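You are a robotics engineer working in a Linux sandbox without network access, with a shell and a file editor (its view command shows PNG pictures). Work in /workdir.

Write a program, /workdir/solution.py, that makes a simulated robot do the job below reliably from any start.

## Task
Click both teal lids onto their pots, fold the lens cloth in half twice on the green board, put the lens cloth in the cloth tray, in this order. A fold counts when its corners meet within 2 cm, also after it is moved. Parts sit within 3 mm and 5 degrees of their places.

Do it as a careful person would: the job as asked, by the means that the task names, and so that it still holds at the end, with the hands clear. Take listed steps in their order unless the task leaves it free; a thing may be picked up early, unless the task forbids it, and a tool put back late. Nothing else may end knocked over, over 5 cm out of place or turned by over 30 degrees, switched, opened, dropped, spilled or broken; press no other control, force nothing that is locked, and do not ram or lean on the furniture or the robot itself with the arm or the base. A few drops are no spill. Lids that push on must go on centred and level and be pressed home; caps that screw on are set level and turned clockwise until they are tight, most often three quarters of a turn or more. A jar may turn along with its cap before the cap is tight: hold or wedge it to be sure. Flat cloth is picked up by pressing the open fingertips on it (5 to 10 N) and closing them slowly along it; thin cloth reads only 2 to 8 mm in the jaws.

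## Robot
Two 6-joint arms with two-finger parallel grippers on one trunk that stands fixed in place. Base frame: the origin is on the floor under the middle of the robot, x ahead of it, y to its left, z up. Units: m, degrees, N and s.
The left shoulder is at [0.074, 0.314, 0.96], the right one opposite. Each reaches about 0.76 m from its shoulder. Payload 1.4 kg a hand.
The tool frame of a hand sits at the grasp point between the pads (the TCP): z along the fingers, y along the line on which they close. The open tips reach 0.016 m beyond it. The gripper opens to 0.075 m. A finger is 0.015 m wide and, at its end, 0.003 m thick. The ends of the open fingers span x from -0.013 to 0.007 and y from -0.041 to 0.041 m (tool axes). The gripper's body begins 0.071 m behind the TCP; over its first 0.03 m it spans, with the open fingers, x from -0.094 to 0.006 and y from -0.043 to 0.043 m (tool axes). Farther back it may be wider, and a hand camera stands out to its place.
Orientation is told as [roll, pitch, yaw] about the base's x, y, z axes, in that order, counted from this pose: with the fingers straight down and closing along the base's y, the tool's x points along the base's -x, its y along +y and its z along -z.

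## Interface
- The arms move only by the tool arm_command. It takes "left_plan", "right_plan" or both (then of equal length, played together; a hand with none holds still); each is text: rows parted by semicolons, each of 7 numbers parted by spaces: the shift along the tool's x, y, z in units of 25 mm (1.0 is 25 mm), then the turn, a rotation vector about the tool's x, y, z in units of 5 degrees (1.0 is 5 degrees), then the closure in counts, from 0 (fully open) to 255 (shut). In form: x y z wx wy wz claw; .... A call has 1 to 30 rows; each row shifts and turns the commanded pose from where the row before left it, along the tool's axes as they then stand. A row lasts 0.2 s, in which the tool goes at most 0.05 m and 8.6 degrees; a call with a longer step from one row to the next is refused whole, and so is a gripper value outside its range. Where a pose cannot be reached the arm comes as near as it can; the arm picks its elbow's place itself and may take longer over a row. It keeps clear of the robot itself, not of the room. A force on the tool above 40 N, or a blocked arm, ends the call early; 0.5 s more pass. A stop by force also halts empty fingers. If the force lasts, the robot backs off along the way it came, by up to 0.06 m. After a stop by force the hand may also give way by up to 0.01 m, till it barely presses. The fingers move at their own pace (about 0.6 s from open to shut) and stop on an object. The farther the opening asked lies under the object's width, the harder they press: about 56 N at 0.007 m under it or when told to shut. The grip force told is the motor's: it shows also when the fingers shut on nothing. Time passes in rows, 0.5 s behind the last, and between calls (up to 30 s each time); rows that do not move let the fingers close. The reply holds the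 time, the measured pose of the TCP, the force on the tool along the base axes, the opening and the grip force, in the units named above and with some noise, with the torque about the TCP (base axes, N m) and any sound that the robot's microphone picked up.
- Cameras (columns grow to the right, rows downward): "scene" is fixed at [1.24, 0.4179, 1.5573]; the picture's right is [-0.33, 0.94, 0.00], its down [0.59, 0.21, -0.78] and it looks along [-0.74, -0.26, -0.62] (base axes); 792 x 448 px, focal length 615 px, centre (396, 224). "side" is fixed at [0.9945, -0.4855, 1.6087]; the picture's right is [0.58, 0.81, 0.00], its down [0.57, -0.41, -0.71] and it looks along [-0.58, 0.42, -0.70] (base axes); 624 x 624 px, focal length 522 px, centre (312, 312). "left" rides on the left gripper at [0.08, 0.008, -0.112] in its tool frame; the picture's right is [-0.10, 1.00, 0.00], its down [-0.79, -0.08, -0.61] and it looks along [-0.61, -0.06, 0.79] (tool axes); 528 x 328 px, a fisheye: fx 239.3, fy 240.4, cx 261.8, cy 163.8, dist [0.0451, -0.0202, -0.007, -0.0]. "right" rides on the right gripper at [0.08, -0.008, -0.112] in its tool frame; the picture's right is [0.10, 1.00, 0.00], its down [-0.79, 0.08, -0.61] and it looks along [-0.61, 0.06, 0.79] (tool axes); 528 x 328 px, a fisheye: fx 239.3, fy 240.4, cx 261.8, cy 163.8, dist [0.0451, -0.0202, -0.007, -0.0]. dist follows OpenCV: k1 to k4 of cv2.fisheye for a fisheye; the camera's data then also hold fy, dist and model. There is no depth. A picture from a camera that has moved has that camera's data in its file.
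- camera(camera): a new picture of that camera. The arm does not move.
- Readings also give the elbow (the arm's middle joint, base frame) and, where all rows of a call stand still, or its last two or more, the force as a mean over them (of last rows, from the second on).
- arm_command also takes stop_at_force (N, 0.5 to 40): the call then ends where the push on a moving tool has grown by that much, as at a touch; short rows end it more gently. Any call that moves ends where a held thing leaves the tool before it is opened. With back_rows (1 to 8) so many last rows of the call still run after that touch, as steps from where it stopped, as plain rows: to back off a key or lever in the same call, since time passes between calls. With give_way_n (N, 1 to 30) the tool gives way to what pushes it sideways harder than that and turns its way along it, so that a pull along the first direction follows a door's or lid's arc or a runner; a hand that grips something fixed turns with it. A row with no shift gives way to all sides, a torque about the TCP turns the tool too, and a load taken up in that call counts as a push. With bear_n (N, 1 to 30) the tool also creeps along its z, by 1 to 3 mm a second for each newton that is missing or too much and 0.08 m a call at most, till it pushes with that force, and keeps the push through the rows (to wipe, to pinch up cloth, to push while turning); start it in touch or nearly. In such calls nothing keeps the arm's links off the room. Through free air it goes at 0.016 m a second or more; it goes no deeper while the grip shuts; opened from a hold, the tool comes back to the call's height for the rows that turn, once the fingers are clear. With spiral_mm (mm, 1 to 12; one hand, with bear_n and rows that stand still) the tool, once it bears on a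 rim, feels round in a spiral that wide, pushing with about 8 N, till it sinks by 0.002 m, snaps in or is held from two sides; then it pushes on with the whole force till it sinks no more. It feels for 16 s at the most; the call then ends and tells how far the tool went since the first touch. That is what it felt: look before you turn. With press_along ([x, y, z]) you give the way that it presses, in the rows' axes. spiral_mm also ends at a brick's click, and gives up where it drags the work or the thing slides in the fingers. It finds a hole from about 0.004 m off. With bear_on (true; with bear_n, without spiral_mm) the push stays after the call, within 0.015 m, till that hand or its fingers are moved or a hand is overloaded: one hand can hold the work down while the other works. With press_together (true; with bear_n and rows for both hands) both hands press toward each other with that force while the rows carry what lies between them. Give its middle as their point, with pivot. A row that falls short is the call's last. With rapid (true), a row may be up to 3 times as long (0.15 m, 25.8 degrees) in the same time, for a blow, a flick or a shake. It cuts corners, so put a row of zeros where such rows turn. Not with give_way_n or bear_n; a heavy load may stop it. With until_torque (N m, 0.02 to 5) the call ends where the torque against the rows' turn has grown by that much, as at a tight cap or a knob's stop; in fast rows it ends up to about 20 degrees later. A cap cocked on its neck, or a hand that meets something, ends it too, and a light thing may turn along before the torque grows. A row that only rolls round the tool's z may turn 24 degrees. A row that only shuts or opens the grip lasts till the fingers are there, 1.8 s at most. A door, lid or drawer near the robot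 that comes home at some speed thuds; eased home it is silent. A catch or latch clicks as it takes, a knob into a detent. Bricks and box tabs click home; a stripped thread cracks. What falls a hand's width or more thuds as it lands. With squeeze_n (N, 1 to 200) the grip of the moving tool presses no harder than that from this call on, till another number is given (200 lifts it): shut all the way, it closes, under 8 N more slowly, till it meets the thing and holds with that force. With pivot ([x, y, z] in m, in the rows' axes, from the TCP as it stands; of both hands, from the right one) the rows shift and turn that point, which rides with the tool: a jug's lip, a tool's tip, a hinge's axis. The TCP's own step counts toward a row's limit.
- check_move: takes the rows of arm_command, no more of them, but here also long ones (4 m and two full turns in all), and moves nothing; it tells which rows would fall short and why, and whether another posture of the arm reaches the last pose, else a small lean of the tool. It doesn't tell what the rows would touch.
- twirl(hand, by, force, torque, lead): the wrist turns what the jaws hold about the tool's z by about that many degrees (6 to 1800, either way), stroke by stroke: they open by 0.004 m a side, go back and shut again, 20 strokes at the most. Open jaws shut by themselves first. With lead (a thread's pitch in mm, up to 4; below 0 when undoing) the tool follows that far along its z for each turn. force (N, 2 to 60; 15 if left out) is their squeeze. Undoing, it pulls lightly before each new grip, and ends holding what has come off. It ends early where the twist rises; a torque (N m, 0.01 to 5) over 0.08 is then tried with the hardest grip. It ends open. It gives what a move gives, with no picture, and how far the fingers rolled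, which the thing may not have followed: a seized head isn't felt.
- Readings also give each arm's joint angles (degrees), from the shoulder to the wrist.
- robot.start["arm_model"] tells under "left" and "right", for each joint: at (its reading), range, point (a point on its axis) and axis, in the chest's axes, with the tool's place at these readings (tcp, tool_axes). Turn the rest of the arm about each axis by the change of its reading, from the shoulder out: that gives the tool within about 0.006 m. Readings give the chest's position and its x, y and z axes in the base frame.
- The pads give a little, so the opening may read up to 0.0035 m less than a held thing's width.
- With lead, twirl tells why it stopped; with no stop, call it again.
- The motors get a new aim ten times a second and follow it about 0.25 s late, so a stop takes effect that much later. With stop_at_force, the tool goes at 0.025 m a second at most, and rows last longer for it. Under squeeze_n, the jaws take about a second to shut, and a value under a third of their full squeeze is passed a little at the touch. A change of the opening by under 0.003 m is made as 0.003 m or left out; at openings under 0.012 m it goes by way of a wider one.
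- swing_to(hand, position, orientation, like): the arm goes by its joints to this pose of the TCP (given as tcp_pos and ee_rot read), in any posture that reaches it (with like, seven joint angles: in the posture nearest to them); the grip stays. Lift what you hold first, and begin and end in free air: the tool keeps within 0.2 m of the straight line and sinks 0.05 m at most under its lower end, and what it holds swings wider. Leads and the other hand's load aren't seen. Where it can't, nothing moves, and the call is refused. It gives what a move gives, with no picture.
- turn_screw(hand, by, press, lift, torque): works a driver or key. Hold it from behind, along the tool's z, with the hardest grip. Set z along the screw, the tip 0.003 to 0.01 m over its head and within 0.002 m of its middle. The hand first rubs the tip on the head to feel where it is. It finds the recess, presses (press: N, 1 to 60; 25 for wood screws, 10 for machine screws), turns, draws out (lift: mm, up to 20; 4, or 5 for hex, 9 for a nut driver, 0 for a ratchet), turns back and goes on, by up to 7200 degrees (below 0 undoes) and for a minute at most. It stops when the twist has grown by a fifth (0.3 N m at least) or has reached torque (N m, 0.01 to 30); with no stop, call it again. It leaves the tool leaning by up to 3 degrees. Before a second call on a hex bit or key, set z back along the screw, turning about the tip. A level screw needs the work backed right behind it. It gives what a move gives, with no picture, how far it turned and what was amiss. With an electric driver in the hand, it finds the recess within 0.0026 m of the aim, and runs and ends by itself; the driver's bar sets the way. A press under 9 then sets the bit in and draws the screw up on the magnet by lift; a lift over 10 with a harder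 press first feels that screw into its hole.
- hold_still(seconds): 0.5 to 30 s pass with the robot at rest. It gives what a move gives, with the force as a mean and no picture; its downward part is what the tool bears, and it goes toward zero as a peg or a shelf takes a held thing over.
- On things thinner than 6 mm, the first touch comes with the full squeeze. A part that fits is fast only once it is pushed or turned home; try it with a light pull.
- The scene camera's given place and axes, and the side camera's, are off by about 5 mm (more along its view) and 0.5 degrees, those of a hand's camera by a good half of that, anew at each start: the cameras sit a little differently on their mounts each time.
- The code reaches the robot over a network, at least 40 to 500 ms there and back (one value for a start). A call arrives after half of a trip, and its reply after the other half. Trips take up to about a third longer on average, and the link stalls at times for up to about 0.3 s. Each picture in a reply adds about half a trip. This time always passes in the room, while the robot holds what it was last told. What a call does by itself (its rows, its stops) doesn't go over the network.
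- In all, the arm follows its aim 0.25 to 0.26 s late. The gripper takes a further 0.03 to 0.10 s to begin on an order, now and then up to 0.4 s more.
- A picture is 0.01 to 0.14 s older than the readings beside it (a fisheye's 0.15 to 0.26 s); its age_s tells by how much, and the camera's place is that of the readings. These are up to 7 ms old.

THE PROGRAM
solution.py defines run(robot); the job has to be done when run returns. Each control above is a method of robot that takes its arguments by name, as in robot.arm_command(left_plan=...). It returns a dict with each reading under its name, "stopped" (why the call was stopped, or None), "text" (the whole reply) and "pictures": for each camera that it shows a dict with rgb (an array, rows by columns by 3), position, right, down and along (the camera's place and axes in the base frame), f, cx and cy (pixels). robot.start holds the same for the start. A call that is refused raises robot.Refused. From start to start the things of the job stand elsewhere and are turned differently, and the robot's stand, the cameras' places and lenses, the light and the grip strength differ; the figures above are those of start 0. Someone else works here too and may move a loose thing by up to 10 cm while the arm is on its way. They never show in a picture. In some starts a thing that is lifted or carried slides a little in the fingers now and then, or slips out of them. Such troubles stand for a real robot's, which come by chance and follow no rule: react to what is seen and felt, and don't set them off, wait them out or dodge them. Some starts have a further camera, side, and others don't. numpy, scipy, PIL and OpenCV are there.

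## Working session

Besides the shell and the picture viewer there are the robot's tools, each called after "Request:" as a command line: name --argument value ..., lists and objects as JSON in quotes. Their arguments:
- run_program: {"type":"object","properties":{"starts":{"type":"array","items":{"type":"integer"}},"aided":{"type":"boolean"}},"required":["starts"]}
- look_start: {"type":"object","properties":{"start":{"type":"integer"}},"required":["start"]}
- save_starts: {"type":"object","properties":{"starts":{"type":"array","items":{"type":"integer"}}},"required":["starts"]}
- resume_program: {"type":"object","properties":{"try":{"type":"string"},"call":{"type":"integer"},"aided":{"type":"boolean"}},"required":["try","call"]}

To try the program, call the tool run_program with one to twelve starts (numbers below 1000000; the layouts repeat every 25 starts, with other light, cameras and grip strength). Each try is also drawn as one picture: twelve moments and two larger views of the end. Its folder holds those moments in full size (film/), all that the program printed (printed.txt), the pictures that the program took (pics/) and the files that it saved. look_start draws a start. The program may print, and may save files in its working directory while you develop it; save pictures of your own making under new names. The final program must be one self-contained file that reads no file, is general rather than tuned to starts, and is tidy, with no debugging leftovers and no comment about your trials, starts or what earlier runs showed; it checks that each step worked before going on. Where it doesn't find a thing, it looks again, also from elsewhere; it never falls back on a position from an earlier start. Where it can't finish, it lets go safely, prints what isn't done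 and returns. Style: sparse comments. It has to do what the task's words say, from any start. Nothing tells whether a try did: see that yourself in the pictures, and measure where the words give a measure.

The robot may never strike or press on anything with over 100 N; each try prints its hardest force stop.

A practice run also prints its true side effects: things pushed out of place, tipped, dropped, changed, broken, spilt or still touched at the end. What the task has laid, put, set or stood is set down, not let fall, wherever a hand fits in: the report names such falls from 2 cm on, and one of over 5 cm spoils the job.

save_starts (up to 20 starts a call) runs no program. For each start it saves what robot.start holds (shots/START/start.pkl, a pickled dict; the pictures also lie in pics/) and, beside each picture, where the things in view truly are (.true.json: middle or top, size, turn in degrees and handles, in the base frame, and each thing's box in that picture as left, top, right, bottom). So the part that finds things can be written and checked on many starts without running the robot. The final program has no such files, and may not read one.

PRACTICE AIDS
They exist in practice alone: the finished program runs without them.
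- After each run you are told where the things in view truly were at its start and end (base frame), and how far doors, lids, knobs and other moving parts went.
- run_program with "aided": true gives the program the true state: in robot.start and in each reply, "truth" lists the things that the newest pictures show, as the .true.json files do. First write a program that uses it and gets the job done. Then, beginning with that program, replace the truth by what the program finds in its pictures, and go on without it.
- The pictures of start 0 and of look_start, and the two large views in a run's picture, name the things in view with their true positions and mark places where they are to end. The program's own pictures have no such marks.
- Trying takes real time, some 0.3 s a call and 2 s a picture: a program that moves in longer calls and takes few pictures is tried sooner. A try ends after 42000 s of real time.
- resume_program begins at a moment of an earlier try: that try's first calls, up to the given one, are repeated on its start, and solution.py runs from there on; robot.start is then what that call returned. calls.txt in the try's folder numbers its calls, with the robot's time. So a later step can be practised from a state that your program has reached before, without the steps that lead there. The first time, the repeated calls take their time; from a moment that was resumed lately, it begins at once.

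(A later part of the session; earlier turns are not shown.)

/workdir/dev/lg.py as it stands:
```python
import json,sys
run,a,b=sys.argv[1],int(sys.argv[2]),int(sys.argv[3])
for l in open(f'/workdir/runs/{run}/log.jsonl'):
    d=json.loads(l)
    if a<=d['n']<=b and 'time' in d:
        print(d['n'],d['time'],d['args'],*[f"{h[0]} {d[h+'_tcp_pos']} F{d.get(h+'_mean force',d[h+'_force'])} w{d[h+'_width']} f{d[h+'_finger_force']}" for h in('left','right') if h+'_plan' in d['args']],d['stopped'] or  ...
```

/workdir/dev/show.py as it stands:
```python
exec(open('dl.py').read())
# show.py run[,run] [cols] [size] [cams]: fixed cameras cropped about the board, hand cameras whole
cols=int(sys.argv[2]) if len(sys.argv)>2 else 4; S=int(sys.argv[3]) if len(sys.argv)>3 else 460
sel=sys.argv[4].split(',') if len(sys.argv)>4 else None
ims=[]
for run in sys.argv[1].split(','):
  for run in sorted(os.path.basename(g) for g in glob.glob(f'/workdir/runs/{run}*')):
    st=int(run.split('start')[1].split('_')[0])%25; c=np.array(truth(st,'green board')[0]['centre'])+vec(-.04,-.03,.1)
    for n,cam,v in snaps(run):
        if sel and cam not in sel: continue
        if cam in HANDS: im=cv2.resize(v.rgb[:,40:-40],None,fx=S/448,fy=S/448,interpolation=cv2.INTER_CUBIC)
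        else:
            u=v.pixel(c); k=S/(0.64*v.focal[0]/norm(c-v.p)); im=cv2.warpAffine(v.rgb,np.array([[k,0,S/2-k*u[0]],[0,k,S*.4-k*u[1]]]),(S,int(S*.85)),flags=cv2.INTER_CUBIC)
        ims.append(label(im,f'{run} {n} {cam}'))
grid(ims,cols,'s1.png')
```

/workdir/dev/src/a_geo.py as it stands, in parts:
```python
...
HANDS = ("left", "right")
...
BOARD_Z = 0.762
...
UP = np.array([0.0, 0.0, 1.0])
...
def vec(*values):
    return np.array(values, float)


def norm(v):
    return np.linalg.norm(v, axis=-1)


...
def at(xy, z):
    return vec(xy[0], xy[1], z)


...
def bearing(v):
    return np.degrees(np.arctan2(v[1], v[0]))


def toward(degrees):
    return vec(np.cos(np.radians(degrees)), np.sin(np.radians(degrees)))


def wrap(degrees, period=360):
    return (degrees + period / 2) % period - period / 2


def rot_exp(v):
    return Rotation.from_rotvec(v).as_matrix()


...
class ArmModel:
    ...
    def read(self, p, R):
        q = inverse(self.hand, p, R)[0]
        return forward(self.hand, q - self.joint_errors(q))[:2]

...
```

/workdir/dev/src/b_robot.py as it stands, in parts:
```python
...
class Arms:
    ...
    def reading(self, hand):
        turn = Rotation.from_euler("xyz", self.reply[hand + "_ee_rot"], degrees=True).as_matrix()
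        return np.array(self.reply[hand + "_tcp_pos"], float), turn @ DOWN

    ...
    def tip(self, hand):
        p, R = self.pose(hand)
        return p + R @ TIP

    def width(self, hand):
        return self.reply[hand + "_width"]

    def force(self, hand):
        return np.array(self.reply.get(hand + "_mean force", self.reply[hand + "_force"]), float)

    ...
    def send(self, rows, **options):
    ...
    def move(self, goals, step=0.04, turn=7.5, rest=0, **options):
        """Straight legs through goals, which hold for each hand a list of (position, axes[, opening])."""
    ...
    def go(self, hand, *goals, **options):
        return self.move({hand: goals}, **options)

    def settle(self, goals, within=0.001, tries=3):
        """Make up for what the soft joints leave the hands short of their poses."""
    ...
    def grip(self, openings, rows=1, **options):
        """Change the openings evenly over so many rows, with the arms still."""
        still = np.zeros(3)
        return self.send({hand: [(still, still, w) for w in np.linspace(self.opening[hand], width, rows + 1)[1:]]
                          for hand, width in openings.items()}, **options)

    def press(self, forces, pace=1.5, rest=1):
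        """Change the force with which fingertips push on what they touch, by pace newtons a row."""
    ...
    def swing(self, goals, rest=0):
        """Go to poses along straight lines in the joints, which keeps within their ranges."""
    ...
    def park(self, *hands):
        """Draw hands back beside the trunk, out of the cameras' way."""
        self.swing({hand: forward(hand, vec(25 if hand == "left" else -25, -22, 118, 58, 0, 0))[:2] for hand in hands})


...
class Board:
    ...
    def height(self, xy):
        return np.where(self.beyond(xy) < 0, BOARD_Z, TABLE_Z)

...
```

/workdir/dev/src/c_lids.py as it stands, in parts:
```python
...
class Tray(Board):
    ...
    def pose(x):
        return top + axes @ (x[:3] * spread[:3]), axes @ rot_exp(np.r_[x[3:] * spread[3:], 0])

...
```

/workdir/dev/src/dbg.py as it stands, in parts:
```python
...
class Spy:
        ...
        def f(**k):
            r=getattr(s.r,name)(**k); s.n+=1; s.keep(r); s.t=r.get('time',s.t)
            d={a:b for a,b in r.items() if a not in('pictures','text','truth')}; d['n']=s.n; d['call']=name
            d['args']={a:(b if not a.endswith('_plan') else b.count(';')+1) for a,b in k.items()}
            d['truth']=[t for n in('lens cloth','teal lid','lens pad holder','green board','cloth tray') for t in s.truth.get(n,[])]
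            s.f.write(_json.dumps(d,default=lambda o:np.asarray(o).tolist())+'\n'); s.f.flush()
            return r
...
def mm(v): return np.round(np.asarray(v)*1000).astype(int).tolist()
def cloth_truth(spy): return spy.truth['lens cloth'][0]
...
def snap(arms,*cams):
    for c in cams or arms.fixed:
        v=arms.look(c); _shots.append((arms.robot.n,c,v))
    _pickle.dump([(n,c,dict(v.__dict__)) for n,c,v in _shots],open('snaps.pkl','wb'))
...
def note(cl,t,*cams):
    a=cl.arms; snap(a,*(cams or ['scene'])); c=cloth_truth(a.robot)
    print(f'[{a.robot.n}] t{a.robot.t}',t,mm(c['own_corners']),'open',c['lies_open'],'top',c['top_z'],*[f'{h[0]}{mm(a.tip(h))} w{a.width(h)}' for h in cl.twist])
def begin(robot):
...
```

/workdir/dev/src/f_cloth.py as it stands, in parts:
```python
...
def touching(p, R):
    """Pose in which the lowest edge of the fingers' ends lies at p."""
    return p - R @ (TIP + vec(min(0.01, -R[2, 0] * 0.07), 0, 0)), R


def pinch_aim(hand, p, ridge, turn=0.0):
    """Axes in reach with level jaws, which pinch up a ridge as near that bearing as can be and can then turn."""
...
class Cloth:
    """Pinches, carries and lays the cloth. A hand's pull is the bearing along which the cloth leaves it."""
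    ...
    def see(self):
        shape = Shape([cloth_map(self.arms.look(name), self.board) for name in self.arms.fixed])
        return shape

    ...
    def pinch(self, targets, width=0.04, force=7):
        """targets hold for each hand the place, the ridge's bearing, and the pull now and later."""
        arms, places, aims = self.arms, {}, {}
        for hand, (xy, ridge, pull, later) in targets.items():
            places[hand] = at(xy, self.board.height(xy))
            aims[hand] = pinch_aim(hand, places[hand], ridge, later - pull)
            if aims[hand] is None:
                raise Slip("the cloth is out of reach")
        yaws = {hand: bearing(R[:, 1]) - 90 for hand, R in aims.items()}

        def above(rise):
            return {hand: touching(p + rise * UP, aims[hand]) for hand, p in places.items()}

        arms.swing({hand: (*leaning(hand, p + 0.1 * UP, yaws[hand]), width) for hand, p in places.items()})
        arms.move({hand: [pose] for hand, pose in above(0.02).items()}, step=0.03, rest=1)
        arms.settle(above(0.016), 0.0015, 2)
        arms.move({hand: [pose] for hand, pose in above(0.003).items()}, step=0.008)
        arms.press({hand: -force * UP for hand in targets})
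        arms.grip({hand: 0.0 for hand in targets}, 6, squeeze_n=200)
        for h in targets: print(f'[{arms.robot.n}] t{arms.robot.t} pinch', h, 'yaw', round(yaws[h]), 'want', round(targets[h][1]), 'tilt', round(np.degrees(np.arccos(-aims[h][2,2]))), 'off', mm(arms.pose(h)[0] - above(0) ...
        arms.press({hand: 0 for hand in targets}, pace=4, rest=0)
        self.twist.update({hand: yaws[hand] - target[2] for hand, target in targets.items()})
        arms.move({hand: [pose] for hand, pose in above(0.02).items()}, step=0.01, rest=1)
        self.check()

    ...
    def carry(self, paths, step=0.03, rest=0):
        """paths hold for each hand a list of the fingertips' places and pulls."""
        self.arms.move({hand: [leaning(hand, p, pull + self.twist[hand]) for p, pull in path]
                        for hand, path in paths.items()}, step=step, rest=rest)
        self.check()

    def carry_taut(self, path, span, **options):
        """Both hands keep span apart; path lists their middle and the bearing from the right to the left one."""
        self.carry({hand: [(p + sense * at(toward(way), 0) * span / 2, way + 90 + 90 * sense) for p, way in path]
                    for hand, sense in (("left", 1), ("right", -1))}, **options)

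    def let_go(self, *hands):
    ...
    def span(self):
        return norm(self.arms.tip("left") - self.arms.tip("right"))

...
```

View /workdir/dev/s1.png

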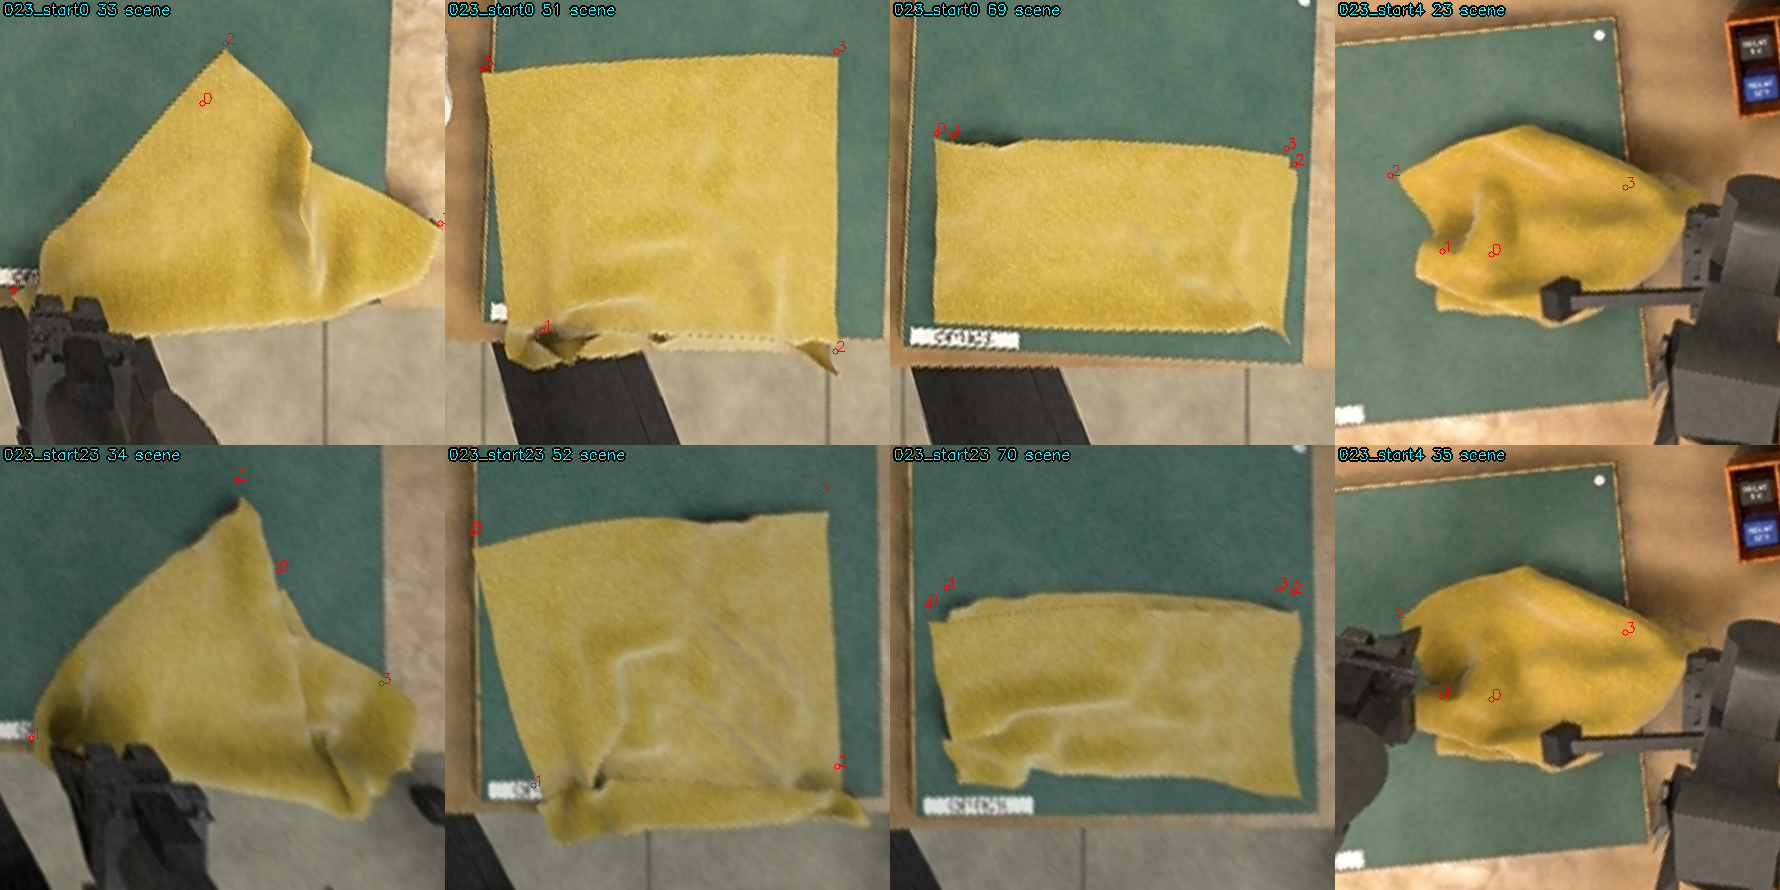

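```bash
cd /workdir/dev; python3 - <<'E'
s=open('src/f_cloth.py').read()
s=s.replace('''        arms.press({hand: -force * UP for hand in targets})
        arms.grip({hand: 0.0 for hand in targets}, 6, squeeze_n=200)
''','''        for _ in range(4):
            arms.press({hand: -force * UP for hand in targets})
            if not arms.grip({hand: 0.0 for hand in targets}, 4, squeeze_n=200):
                break
            print('  closing stopped', [arms.width(h) for h in targets])  # DEBUG
            arms.opening.update({hand: arms.width(hand) for hand in targets})
            arms.press({hand: 0 for hand in targets})
''')
open('src/f_cloth.py','w').write(s)
E
cat > src/e_s.py <<'E'
def run(robot):
    arms,board=begin(robot); cl=Cloth(arms,board)
    S=cl.see(); (c,size,ang)=cv2.minAreaRect(S.rim.astype(np.float32)); c=np.array(c); way=wrap(ang+(90 if size[0]>size[1] else 0),180); print(mm(c),mm(size),way)
    cl.pinch({'right':(c,way,way+90,90)},.06)
    cl.carry({'right':[(at(c,.86),way+90),(at(c+vec(0,.1),.94),way+90)]},rest=3); note(cl,'hang','scene','side')
    cl.carry({'right':[(at(c+vec(0,.1-.22*t),.94-.168*t),way+90) for t in(.5,1)]},rest=1); note(cl,'laid','scene','side')
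    cl.let_go('right'); note(cl,'quarter','scene','side')
E
./b e_s.py
```

```text
built
```

Request:
resume_program --try "023_start0" --call 69 --aided true

```text
start 0: the program ran to its end; ended at 151 s after 22 calls; force stops 0; side effects: none; picture: runs/024_start0/film.png
truly, at the start (base frame, m): lens pad holder middle [0.554, 0.279, 0.774], turned -89.0 degrees; teal lid middle [0.434, 0.369, 0.756], turned -79.0 degrees; teal lid middle [0.454, 0.281, 0.756], turned -73.0 degrees; lens cloth middle [0.469, -0.308, 0.77], its own corners [[0.567, -0.278, 0.751], [0.519, -0.367, 0.751], [0.489, -0.356, 0.781], [0.36, -0.224, 0.751]], 30% lying open; green board top [0.494, -0.007, 0.762], turned -92.0 degrees; cloth tray top [0.45, 0.581, 0.754], turned -89.0 degrees; green board middle [0.494, -0.007, 0.756], turned -92.0 degrees; cloth tray middle [0.45, 0.581, 0.76], turned -89.0 degrees
truly, at the end (base frame, m): lens pad holder middle [0.554, 0.279, 0.774], turned -89.0 degrees; teal lid middle [0.434, 0.369, 0.756], turned -79.0 degrees; teal lid middle [0.454, 0.281, 0.756], turned -73.0 degrees; lens cloth middle [0.438, -0.037, 0.778], its own corners [[0.524, 0.001, 0.771], [0.441, 0.08, 0.763], [0.51, -0.066, 0.774], [0.501, -0.01, 0.771]], 25% lying open; green board top [0.494, -0.007, 0.762], turned -92.0 degrees; cloth tray top [0.45, 0.581, 0.754], turned -89.0 degrees; antistatic bag middle [0.38, -0.56, 0.761], turned -100.0 degrees; cloth tray middle [0.45, 0.581, 0.76], turned -89.0 degrees; grey instrument box middle [0.215, -0.725, 0.845], turned -86.0 degrees; antistatic bag middle [0.55, -0.535, 0.77], turned -78.0 degrees; stubby power driver middle [0.493, -0.675, 0.772], turned -28.0 degrees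; relay middle [0.649, -0.296, 0.765], turned -82.0 degrees; capacitor middle [0.664, -0.379, 0.77], turned -82.0 degrees; terminal block middle [0.657, -0.338, 0.76], turned -82.0 degrees
[430, -9] [327, 171] -1.5401229858398438
[9] t135.8 pinch right yaw -2 want -2 tilt 0 off [1, -1, 4] [-0. -0.  7.] w 0.002
[14] t141.2 hang [[533, 72, 800], [515, 135, 763], [510, -67, 763], [519, 46, 813]] open 0.22 top 0.947 r[429, 87, 935] w0.0018
[17] t144.6 laid [[523, 1, 771], [441, 80, 763], [510, -65, 774], [501, -10, 772]] open 0.23 top 0.807 r[434, -123, 772] w0.0018
[22] t150.5 quarter [[524, 1, 771], [441, 80, 763], [510, -66, 774], [501, -10, 771]] open 0.25 top 0.806
```

```bash
cd /workdir/dev; python3 show.py 024 3 600
```

```text
(no output)
```

View /workdir/dev/s1.png

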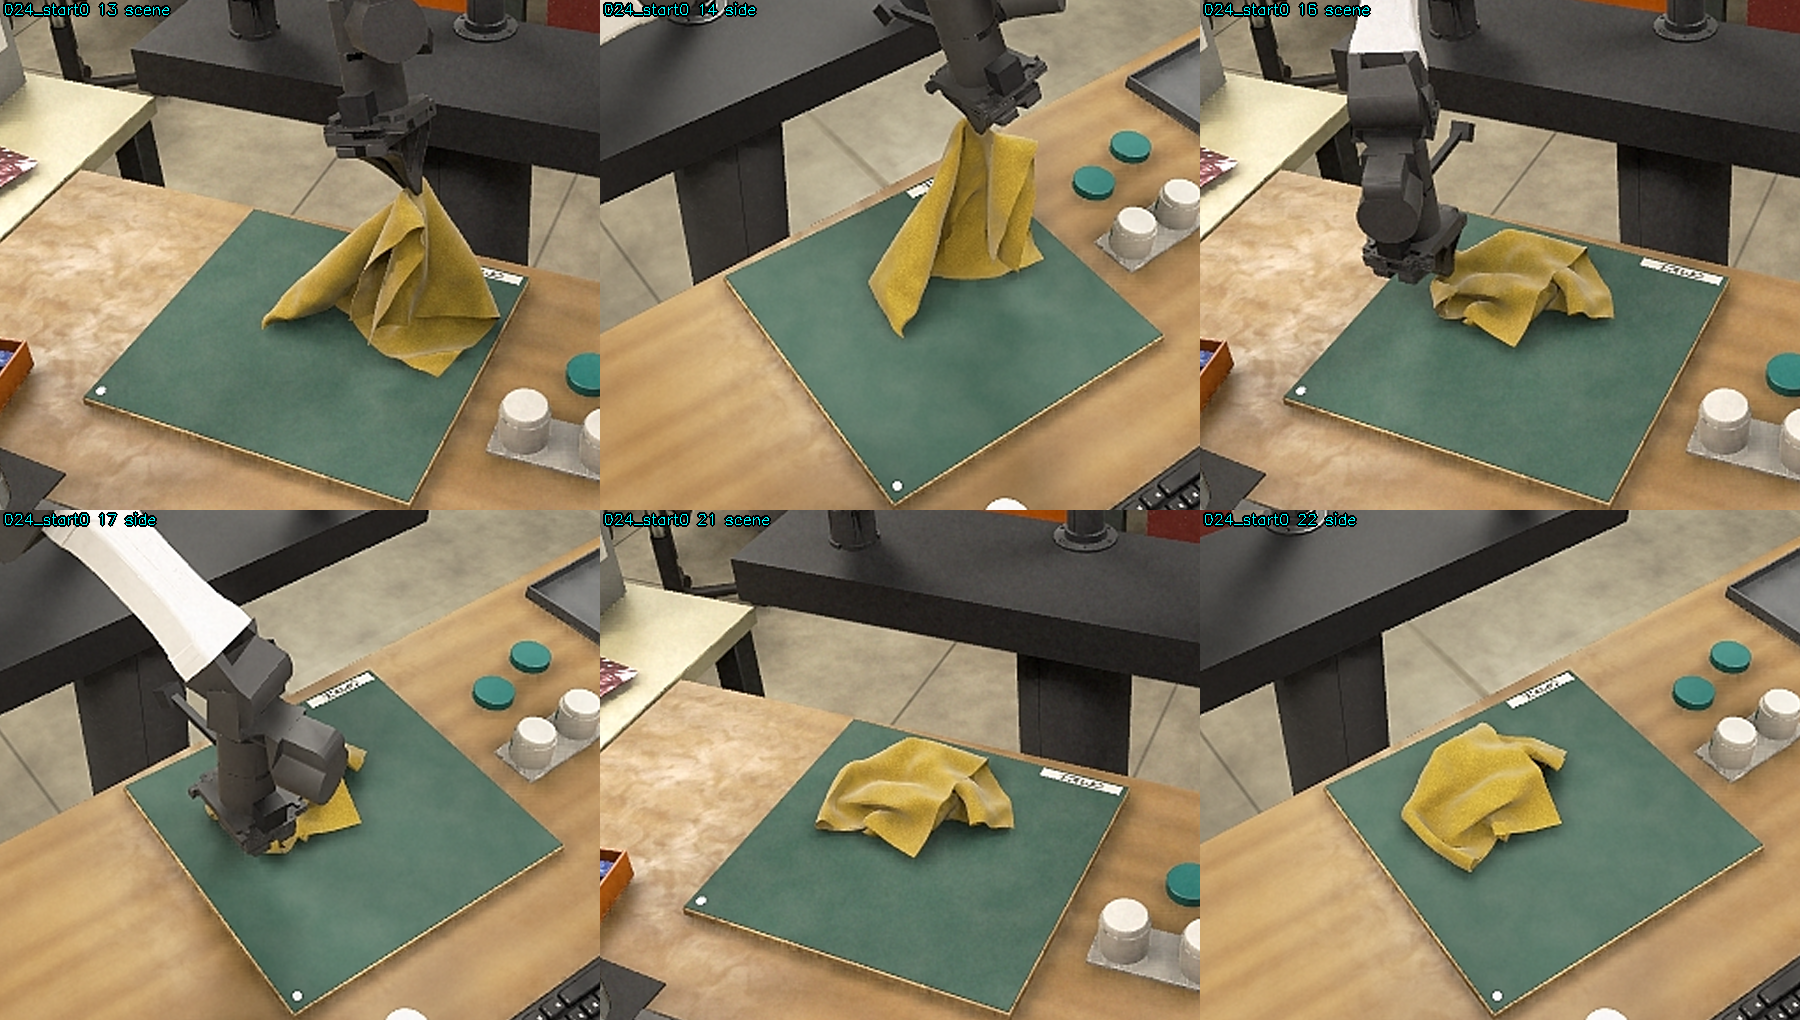

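```bash
cd /workdir/dev; python3 lg.py 022_start0 7 11; python3 lg.py 022_start4 7 11; python3 lg.py 024_start0 7 11; cat > src/e_p.py <<'E'
def probe(cl,h,xy,ridge,width,force,rows=4,shift=0,lift=.035,bear=False):
    arms=cl.arms; p=at(xy,cl.board.height(xy)); R=pinch_aim(h,p,ridge); y=bearing(R[:,1])-90
    arms.swing({h:(*touching(p+.05*UP,R),width)}); arms.go(h,touching(p+.02*UP,R),rest=1); arms.settle({h:touching(p+.016*UP,R)},.0015,2)
    arms.go(h,touching(p+.003*UP,R),step=.008)
    if bear:
        st=arms.send({h:[(np.zeros(3),np.zeros(3),width)]*5+[(np.zeros(3),np.zeros(3),w) for w in np.linspace(width,0,rows+1)[1:]]},bear_n=force); z0=0
    else:
        arms.press({h:-force*UP},pace=2); z0=arms.pose(h)[0][2]-touching(p,R)[0][2]
        st=arms.grip({h:0.},rows,squeeze_n=200)
    w=arms.width(h); f=arms.force(h); z=arms.pose(h)[0][2]-touching(p,R)[0][2]
    arms.press({h:0},pace=4,rest=0); arms.go(h,touching(p+lift*UP,R),step=.012,rest=1)
    print(f'[{arms.robot.n}]',mm(xy),'ridge',ridge,'open',width,'force',force,'->',round(f[2]),'z',mm([z0,z]),'w',w,arms.width(h),(st or '')[:40]); snap(arms,h)
    arms.go(h,touching(p+.006*UP,R),step=.012); arms.grip({h:width},2); arms.go(h,touching(p+.05*UP,R))
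def run(robot):
    arms,board=begin(robot); cl=Cloth(arms,board)
    for y,f,bear in((-.12,12,0),(-.05,20,0),(.02,10,1),(.09,4,0)): probe(cl,'right',vec(.44,y),90,.045,f,bear=bear)
    arms.park('right'); note(cl,'end')
E
./b e_p.py
```

```text
7 8.9 {'right_plan': 2} r [0.4457, -0.2748, 0.7681] F[-2.0, -0.4, 2.2] w0.0349 f0.2  
8 10.8 {'right_plan': 6} r [0.4456, -0.2746, 0.7664] F[0.0, -1.1, 8.0] w0.0349 f0.1  
9 13.7 {'right_plan': 6, 'squeeze_n': 200} r [0.4506, -0.2731, 0.7664] F[-0.04, -0.26, 7.62] w0.0 f43.2  
10 14.8 {'right_plan': 2} r [0.4505, -0.2719, 0.7684] F[1.4, 0.2, 1.6] w0.0 f42.7  
11 16.1 {'right_plan': 3} r [0.4433, -0.2714, 0.7759] F[0.0, -1.1, 0.2] w0.0 f42.1  
7 10.1 {'right_plan': 2} r [0.4038, -0.357, 0.768] F[-0.8, -0.3, 2.9] w0.035 f0.0  
8 11.8 {'right_plan': 6} r [0.4031, -0.3569, 0.7666] F[-0.4, 0.0, 9.8] w0.035 f0.1  
9 14.6 {'right_plan': 6, 'squeeze_n': 200} r [0.4051, -0.3572, 0.7666] F[-0.05, 0.54, 8.42] w0.0003 f58.8  
10 15.6 {'right_plan': 2} r [0.4058, -0.3579, 0.7684] F[0.3, 1.0, 1.3] w0.0003 f59.2  
11 16.8 {'right_plan': 3} r [0.3992, -0.358, 0.7787] F[-0.1, -0.1, -0.4] w0.0003 f59.3  
7 131.3 {'right_plan': 2} r [0.4343, 0.0015, 0.7796] F[-1.6, -1.8, 1.1] w0.0601 f0.0  
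8 133.1 {'right_plan': 6} r [0.435, 0.0003, 0.778] F[-0.6, -0.9, 6.9] w0.0601 f0.1  
9 135.8 {'right_plan': 4, 'squeeze_n': 200} r [0.4342, -0.0004, 0.7778] F[-0.2, -0.09, 7.49] w0.002 f56.2  
10 137.1 {'right_plan': 2} r [0.4344, 0.001, 0.78] F[4.0, 2.6, 2.3] w0.0018 f55.6  
11 138.4 {'right_plan': 3} r [0.4317, -0.0012, 0.7859] F[-1.5, -0.3, 1.0] w0.0018 f56.4  
built
```

Request:
resume_program --try "023_start0" --call 69 --aided true

```text
start 0: the program ran to its end; ended at 211 s after 51 calls; force stops 0; side effects: none; picture: runs/025_start0/film.png
truly, at the start (base frame, m): lens pad holder middle [0.554, 0.279, 0.774], turned -89.0 degrees; teal lid middle [0.434, 0.369, 0.756], turned -79.0 degrees; teal lid middle [0.454, 0.281, 0.756], turned -73.0 degrees; lens cloth middle [0.469, -0.308, 0.77], its own corners [[0.567, -0.278, 0.751], [0.519, -0.367, 0.751], [0.489, -0.356, 0.781], [0.36, -0.224, 0.751]], 30% lying open; green board top [0.494, -0.007, 0.762], turned -92.0 degrees; cloth tray top [0.45, 0.581, 0.754], turned -89.0 degrees; green board middle [0.494, -0.007, 0.756], turned -92.0 degrees; cloth tray middle [0.45, 0.581, 0.76], turned -89.0 degrees
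truly, at the end (base frame, m): lens pad holder middle [0.554, 0.279, 0.774], turned -89.0 degrees; teal lid middle [0.434, 0.369, 0.756], turned -79.0 degrees; teal lid middle [0.454, 0.281, 0.756], turned -73.0 degrees; lens cloth middle [0.442, -0.006, 0.766], its own corners [[0.527, 0.139, 0.763], [0.516, 0.137, 0.763], [0.492, -0.172, 0.763], [0.503, -0.147, 0.764]], 45% lying open; green board top [0.494, -0.007, 0.762], turned -92.0 degrees; cloth tray top [0.45, 0.581, 0.754], turned -89.0 degrees; antistatic bag middle [0.38, -0.56, 0.761], turned -100.0 degrees; cloth tray middle [0.45, 0.581, 0.76], turned -89.0 degrees; grey instrument box middle [0.215, -0.725, 0.845], turned -86.0 degrees; antistatic bag middle [0.55, -0.535, 0.77], turned -78.0 degrees; stubby power driver middle [0.493, -0.675, 0.772], turned -28.0 degrees; relay middle [0.649, -0.296, 0.765], turned -82.0 degrees; capacitor middle [0.664, -0.379, 0.77], turned -82.0 degrees; terminal block middle [0.657, -0.338, 0.76], turned -82.0 degrees
[8] [440, -120] ridge 90 open 0.045 force 12 -> 13 z [2, 2] w 0.0016 0.0016 
[20] [440, -50] ridge 90 open 0.045 force 20 -> 20 z [1, 1] w 0.0022 0.002 
[32] [440, 20] ridge 90 open 0.045 force 10 -> 9 z [0, 4] w 0.0018 0.0018 
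[45] [440, 90] ridge 90 open 0.045 force 4 -> 4 z [5, 6] w 0.002 0.002 
[51] t210.9 end [[527, 139, 763], [516, 137, 763], [492, -172, 763], [503, -147, 764]] open 0.45 top 0.79
```

```bash
cd /workdir/dev; python3 show.py 025 3 600
```

```text
(no output)
```

View /workdir/dev/s1.png

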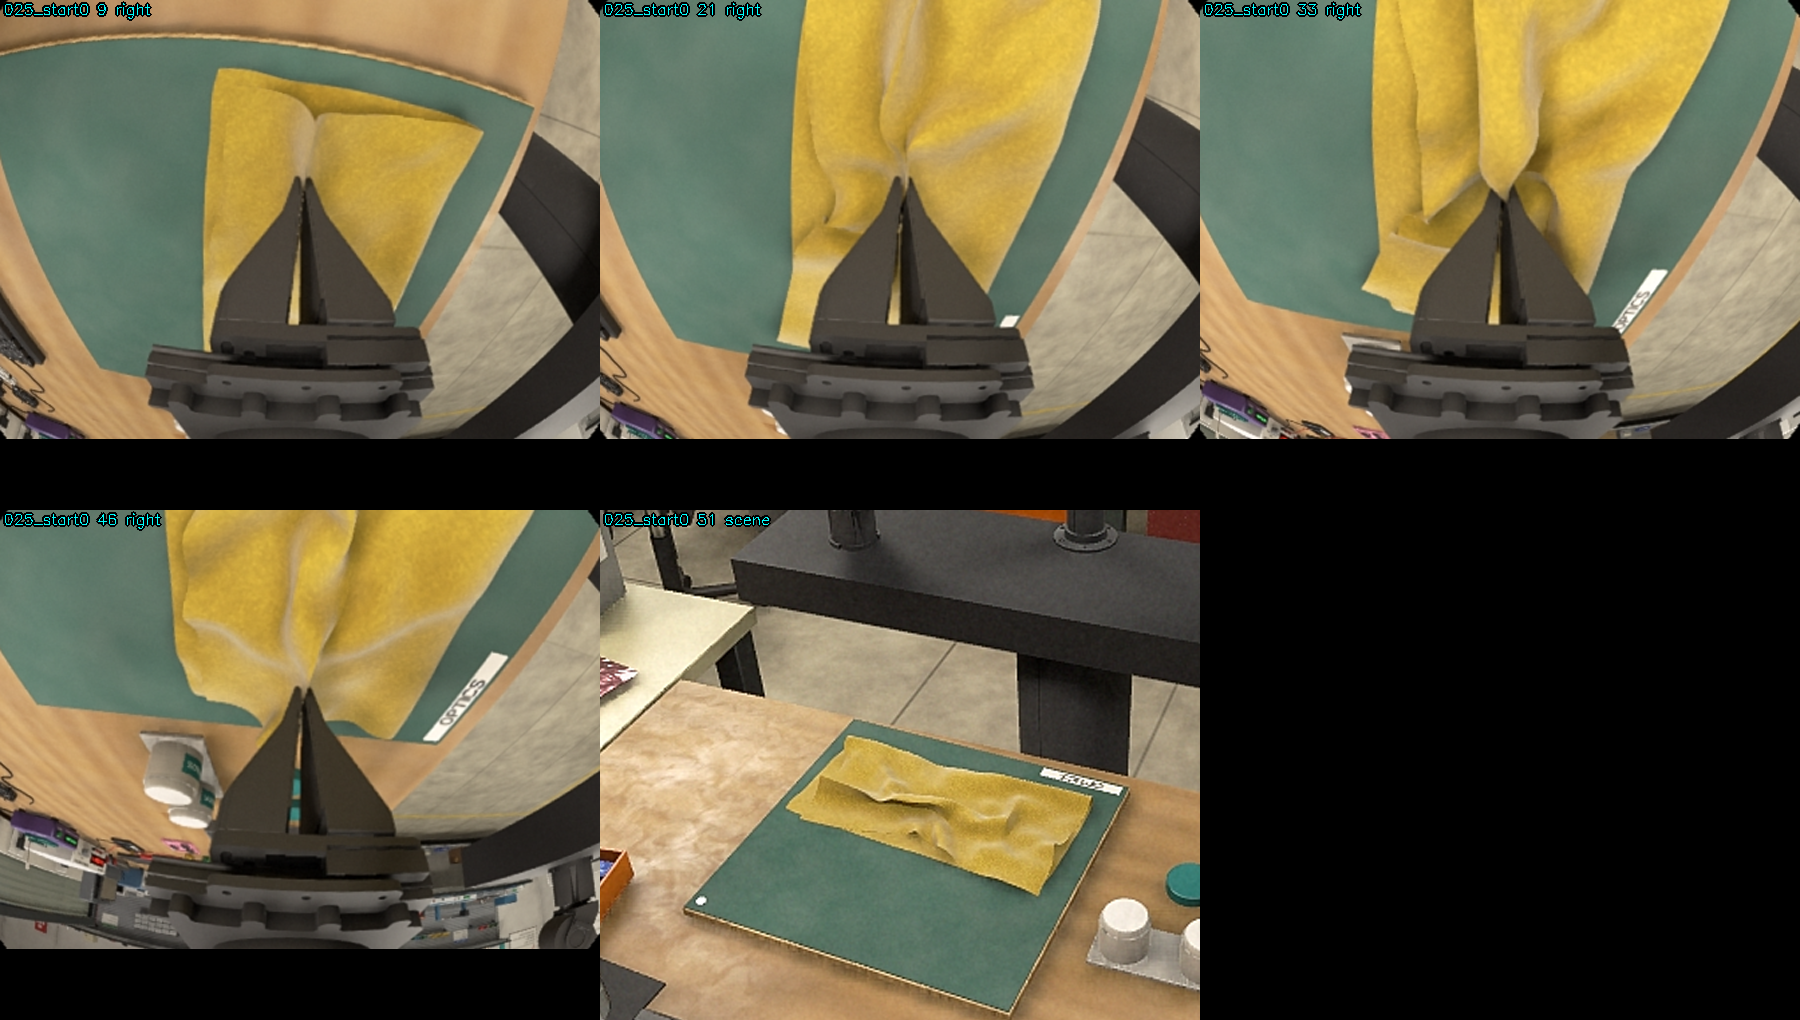

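```bash
cd /workdir/dev; cat > src/e_p0.py <<'E'
def probe(cl,h,xy,out,width,force,rows=5,shift=0,roll=0,lift=.035,look=False):
    """xy: middle of the open jaws; out: bearing toward the outer finger; shift: how far the hand goes inward while closing"""
    arms=cl.arms; p=at(xy,BOARD_Z); R=pinch_aim(h,p,out+90); o=at(toward(out),0)
    R=rot_exp(np.radians(roll)*np.cross(UP,o))@R
    arms.swing({h:(*touching(p+.06*UP,R),width)}); arms.go(h,touching(p+.02*UP,R),rest=1); arms.settle({h:touching(p+.016*UP,R)},.0015,2)
    arms.go(h,touching(p+.003*UP,R),step=.008)
    arms.press({h:-force*UP},pace=2); d0=arms.pose(h)[0]-touching(p,R)[0]
    if look: snap(arms,h)
    Q=arms.asked[h][1]
    st=arms.send({h:[(Q.T@(-o*shift/rows),np.zeros(3),w) for w in np.linspace(width,0,rows+1)[1:]]+[(np.zeros(3),np.zeros(3),0)]},squeeze_n=200)
    w=arms.width(h); f=arms.force(h); d1=arms.pose(h)[0]-touching(p,R)[0]
    arms.press({h:0},pace=4,rest=0); arms.asked[h]=arms.reading(h); p=p-o*shift; arms.go(h,touching(p+lift*UP,R),step=.012,rest=1)
    print(f'[{arms.robot.n}]',mm(xy),'out',out,'open',width,'force',force,'->',round(f[2]),'off',mm(d0),mm(d1),'w',w,arms.width(h),(st or '')[:40]); snap(arms,h)
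    arms.go(h,touching(p+.006*UP,R),step=.012); arms.grip({h:width},2); arms.go(h,touching(p+.05*UP,R))
E
cat > src/e_p.py <<'E'
def run(robot):
    arms,board=begin(robot); cl=Cloth(arms,board)
    probe(cl,'right',vec(.43,-.168+.015),-90,.055,14,look=True)
    probe(cl,'right',vec(.51-.015,-.01),0,.055,14,shift=.027,look=True); arms.park('right')
    probe(cl,'left',vec(.43,.148-.015),90,.055,14,shift=.027,roll=3,look=True)
    arms.park('left'); note(cl,'end')
E
./b e_p0.py e_p.py
```

```text
built
```

Request:
resume_program --try "023_start0" --call 69 --aided true

```text
start 0: the program ran to its end; ended at 189 s after 43 calls; force stops 0; side effects: none; picture: runs/026_start0/film.png
truly, at the start (base frame, m): lens pad holder middle [0.554, 0.279, 0.774], turned -89.0 degrees; teal lid middle [0.434, 0.369, 0.756], turned -79.0 degrees; teal lid middle [0.454, 0.281, 0.756], turned -73.0 degrees; lens cloth middle [0.469, -0.308, 0.77], its own corners [[0.567, -0.278, 0.751], [0.519, -0.367, 0.751], [0.489, -0.356, 0.781], [0.36, -0.224, 0.751]], 30% lying open; green board top [0.494, -0.007, 0.762], turned -92.0 degrees; cloth tray top [0.45, 0.581, 0.754], turned -89.0 degrees; green board middle [0.494, -0.007, 0.756], turned -92.0 degrees; cloth tray middle [0.45, 0.581, 0.76], turned -89.0 degrees
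truly, at the end (base frame, m): lens pad holder middle [0.554, 0.279, 0.774], turned -89.0 degrees; teal lid middle [0.434, 0.369, 0.756], turned -79.0 degrees; teal lid middle [0.454, 0.281, 0.756], turned -73.0 degrees; lens cloth middle [0.438, -0.026, 0.766], its own corners [[0.519, 0.121, 0.763], [0.513, 0.104, 0.763], [0.503, -0.168, 0.763], [0.517, -0.172, 0.763]], 46% lying open; green board top [0.494, -0.007, 0.762], turned -92.0 degrees; cloth tray top [0.45, 0.581, 0.754], turned -89.0 degrees; antistatic bag middle [0.38, -0.56, 0.761], turned -100.0 degrees; cloth tray middle [0.45, 0.581, 0.76], turned -89.0 degrees; grey instrument box middle [0.215, -0.725, 0.845], turned -86.0 degrees; antistatic bag middle [0.55, -0.535, 0.77], turned -78.0 degrees; stubby power driver middle [0.493, -0.675, 0.772], turned -28.0 degrees; relay middle [0.649, -0.296, 0.765], turned -82.0 degrees; capacitor middle [0.664, -0.379, 0.77], turned -82.0 degrees; terminal block middle [0.657, -0.338, 0.76], turned -82.0 degrees
[9] [430, -153] out -90 open 0.055 force 14 -> 14 off [0, 0, 1] [1, 12, 1] w 0.0029 0.0027 
[23] [495, -10] out 0 open 0.055 force 14 -> 12 off [0, 1, 2] [-16, 2, 2] w 0.0088 0.002 
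[37] [430, 133] out 90 open 0.055 force 14 -> 14 off [1, 1, 2] [1, -12, 2] w 0.0032 0.0018 
[43] t189.2 end [[519, 121, 763], [513, 104, 763], [503, -168, 763], [517, -172, 763]] open 0.46 top 0.784
```

```bash
cd /workdir/dev; python3 show.py 026 4 480
```

```text
(no output)
```

View /workdir/dev/s1.png

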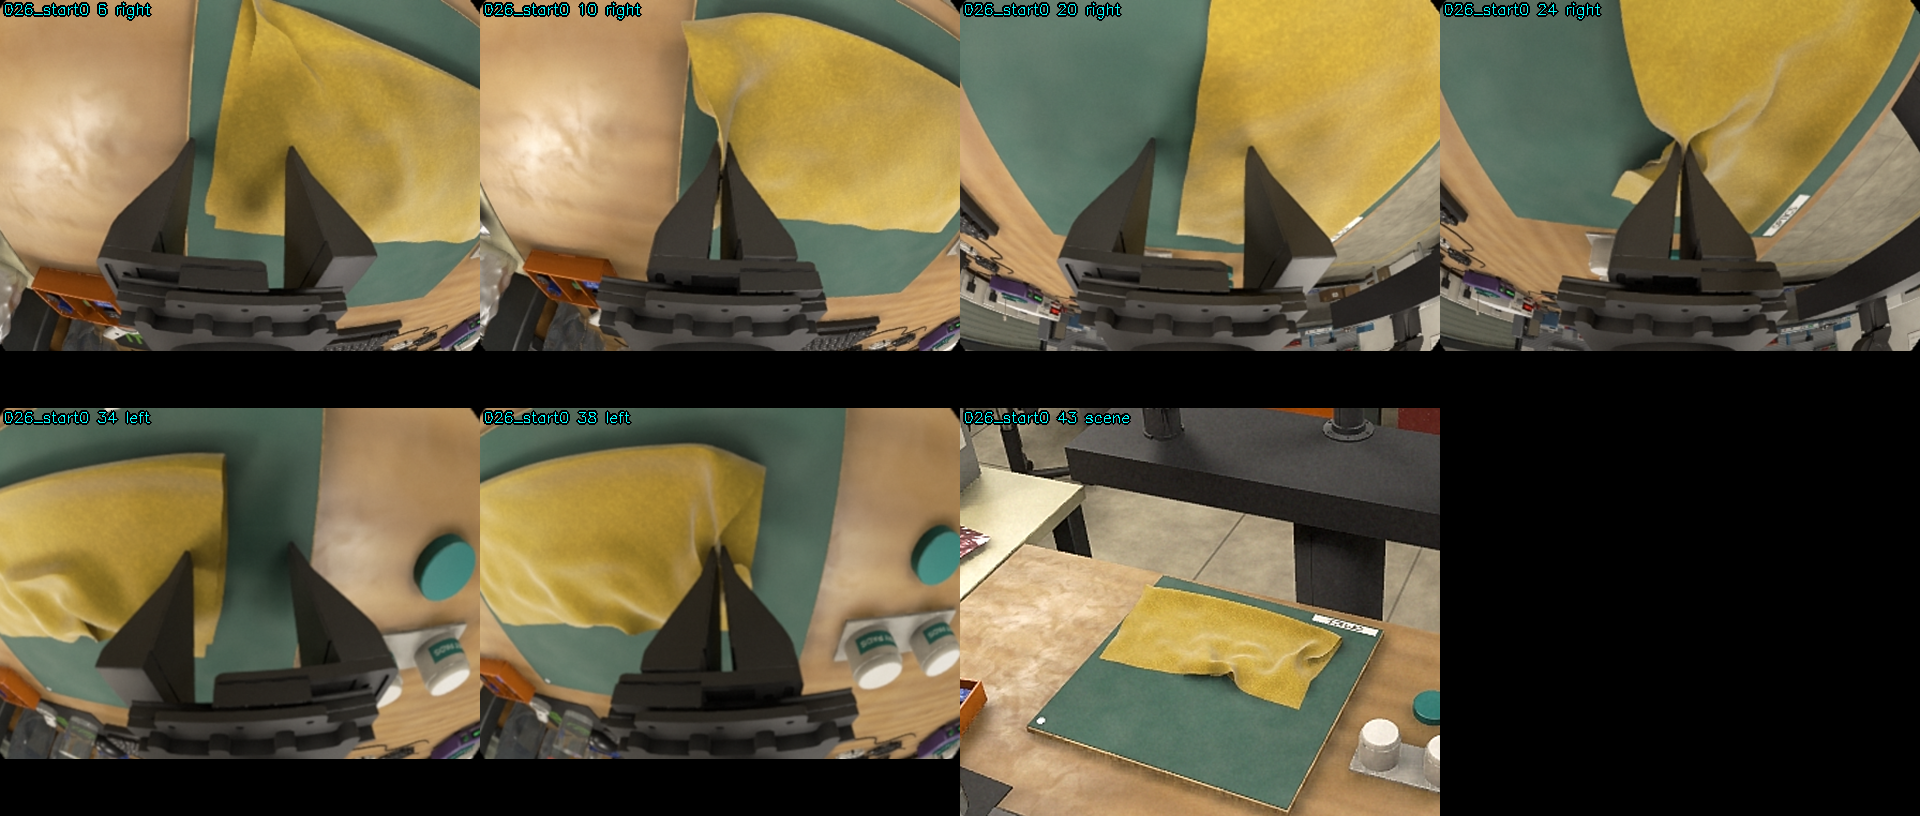

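```bash
cd /workdir/dev; cat > src/e_p0.py <<'E'
def bite(cl,targets,depth=.02,width=.04,force=12,rows=4,shift=1.3):
    """targets: hand -> (edge point, outward bearing, pull now, pull later)"""
    arms=cl.arms; P={};Rs={};O={}
    for h,(xy,out,pull,later) in targets.items():
        O[h]=at(toward(out),0); P[h]=at(xy,BOARD_Z)+O[h]*(width/2-depth); Rs[h]=pinch_aim(h,P[h],out+90,later-pull); cl.twist[h]=bearing(Rs[h][:,1])-90-pull
    ab=lambda r:{h:touching(P[h]+r*UP,Rs[h]) for h in P}
    arms.swing({h:(*p,width) for h,p in ab(.09).items()}); arms.move({h:[p] for h,p in ab(.02).items()},rest=1); arms.settle(ab(.016),.0015,2)
    arms.move({h:[p] for h,p in ab(.003).items()},step=.008); arms.press({h:-force*UP for h in P},pace=2); d0={h:arms.pose(h)[0]-ab(0)[h][0] for h in P}
    st=arms.send({h:[(arms.asked[h][1].T@(-O[h]*width/2*shift/rows),np.zeros(3),w) for w in np.r_[np.linspace(width,0,rows+1)[1:-1],width/rows/2]]+[(np.zeros(3),np.zeros(3),0)]*2 for h in P},squeeze_n=200)
    for h in P: print(f'[{arms.robot.n}] bite',h,'yaw',round(bearing(Rs[h][:,1])-90),'off',mm(d0[h]),mm(arms.pose(h)[0]-ab(0)[h][0]),'w',arms.width(h),(st or '')[:60])
    arms.press({h:0 for h in P},pace=4,rest=0)
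    for h in P: arms.asked[h]=arms.reading(h); P[h]=at(arms.tip(h),BOARD_Z)
    arms.move({h:[p] for h,p in ab(.025).items()},step=.012,rest=1)
def gap(cl):
    c=np.array(cloth_truth(cl.arms.robot)['own_corners']); print('   GAP',mm(norm(c[:,None]-c[None]).max()))
E
cat > src/e_p.py <<'E'
def run(robot):
    arms,board=begin(robot); cl=Cloth(arms,board)
    bite(cl,{'left':(vec(.352,-.009),180,0,0),'right':(vec(.509,-.012),0,180,180)}); snap(arms,'left','right')
    sp=cl.span()+.006; m=(arms.tip('left')+arms.tip('right'))/2; print(sp,cl.twist)
    cl.carry_taut([(at(m,.87),180),(at(m,.95),180),(at(m+vec(0,.1,0),.95),180)],sp,rest=3); note(cl,'hang','scene','side')
    cl.carry_taut([(at(m+vec(0,.1-.23*t,0),.95-.178*t),180) for t in(.5,1)],sp,rest=1); note(cl,'laid','scene')
    cl.let_go(*HANDS); note(cl,'quarter','scene','side'); gap(cl)
E
./b e_p0.py e_p.py
```

```text
built
```

Request:
resume_program --try "023_start0" --call 69 --aided true

```text
start 0: the program ran to its end; ended at 147 s after 19 calls; force stops 0; side effects: none; picture: runs/027_start0/film.png
truly, at the start (base frame, m): lens pad holder middle [0.554, 0.279, 0.774], turned -89.0 degrees; teal lid middle [0.434, 0.369, 0.756], turned -79.0 degrees; teal lid middle [0.454, 0.281, 0.756], turned -73.0 degrees; lens cloth middle [0.469, -0.308, 0.77], its own corners [[0.567, -0.278, 0.751], [0.519, -0.367, 0.751], [0.489, -0.356, 0.781], [0.36, -0.224, 0.751]], 30% lying open; green board top [0.494, -0.007, 0.762], turned -92.0 degrees; cloth tray top [0.45, 0.581, 0.754], turned -89.0 degrees; green board middle [0.494, -0.007, 0.756], turned -92.0 degrees; cloth tray middle [0.45, 0.581, 0.76], turned -89.0 degrees
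truly, at the end (base frame, m): lens pad holder middle [0.554, 0.279, 0.774], turned -89.0 degrees; teal lid middle [0.434, 0.369, 0.756], turned -79.0 degrees; teal lid middle [0.454, 0.281, 0.756], turned -73.0 degrees; lens cloth middle [0.441, -0.008, 0.765], its own corners [[0.528, 0.136, 0.763], [0.517, 0.136, 0.763], [0.492, -0.172, 0.763], [0.524, -0.143, 0.763]], 50% lying open; green board top [0.494, -0.007, 0.762], turned -92.0 degrees; cloth tray top [0.45, 0.581, 0.754], turned -89.0 degrees; green board middle [0.494, -0.007, 0.756], turned -92.0 degrees; relay middle [0.649, -0.296, 0.765], turned -82.0 degrees; relay middle [0.685, -0.291, 0.765], turned -82.0 degrees; water bottle middle [0.798, -0.212, 0.864], turned -125.0 degrees; cordless keyboard middle [0.845, 0.025, 0.764], turned -92.0 degrees; terminal block middle [0.657, -0.338, 0.76], turned -82.0 degrees; open parts tray middle [0.675, -0.335, 0.767], turned -82.0 degrees; bottle cap middle [0.798, -0.212, 0.971], turned -125.0 degrees; terminal block middle [0.689, -0.333, 0.76], turned -82.0 degrees; capacitor middle [0.664, -0.379, 0.77], turned -82.0 degrees
[5] bite left yaw -90 off [1, 0, 4] [14, 0, 6] w 0.0092 stopped in row 3 (left hand): the arm was blocked (arm near 
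[5] bite right yaw 90 off [-5, -12, 2] [-12, -10, 15] w 0.002 stopped in row 3 (left hand): the arm was blocked (arm near 
0.13164911584872424 {'left': np.float64(-90.00000000000001), 'right': np.float64(-90.0)}
[12] t141.2 hang [[523, 142, 764], [517, 136, 763], [492, -171, 763], [524, -143, 763]] open 0.5 top 0.797 l[367, -8, 770] w0.002 r[491, -14, 795] w0.0016
[14] t142.6 laid [[528, 136, 764], [517, 136, 763], [492, -171, 763], [524, -143, 763]] open 0.49 top 0.811 l[369, -9, 775] w0.002 r[491, -18, 808] w0.0016
[19] t146.2 quarter [[528, 136, 763], [517, 136, 763], [492, -172, 763], [524, -143, 763]] open 0.5 top 0.78
   GAP 310
```

```bash
cd /workdir/dev; python3 show.py 027 4 480
```

```text
(no output)
```

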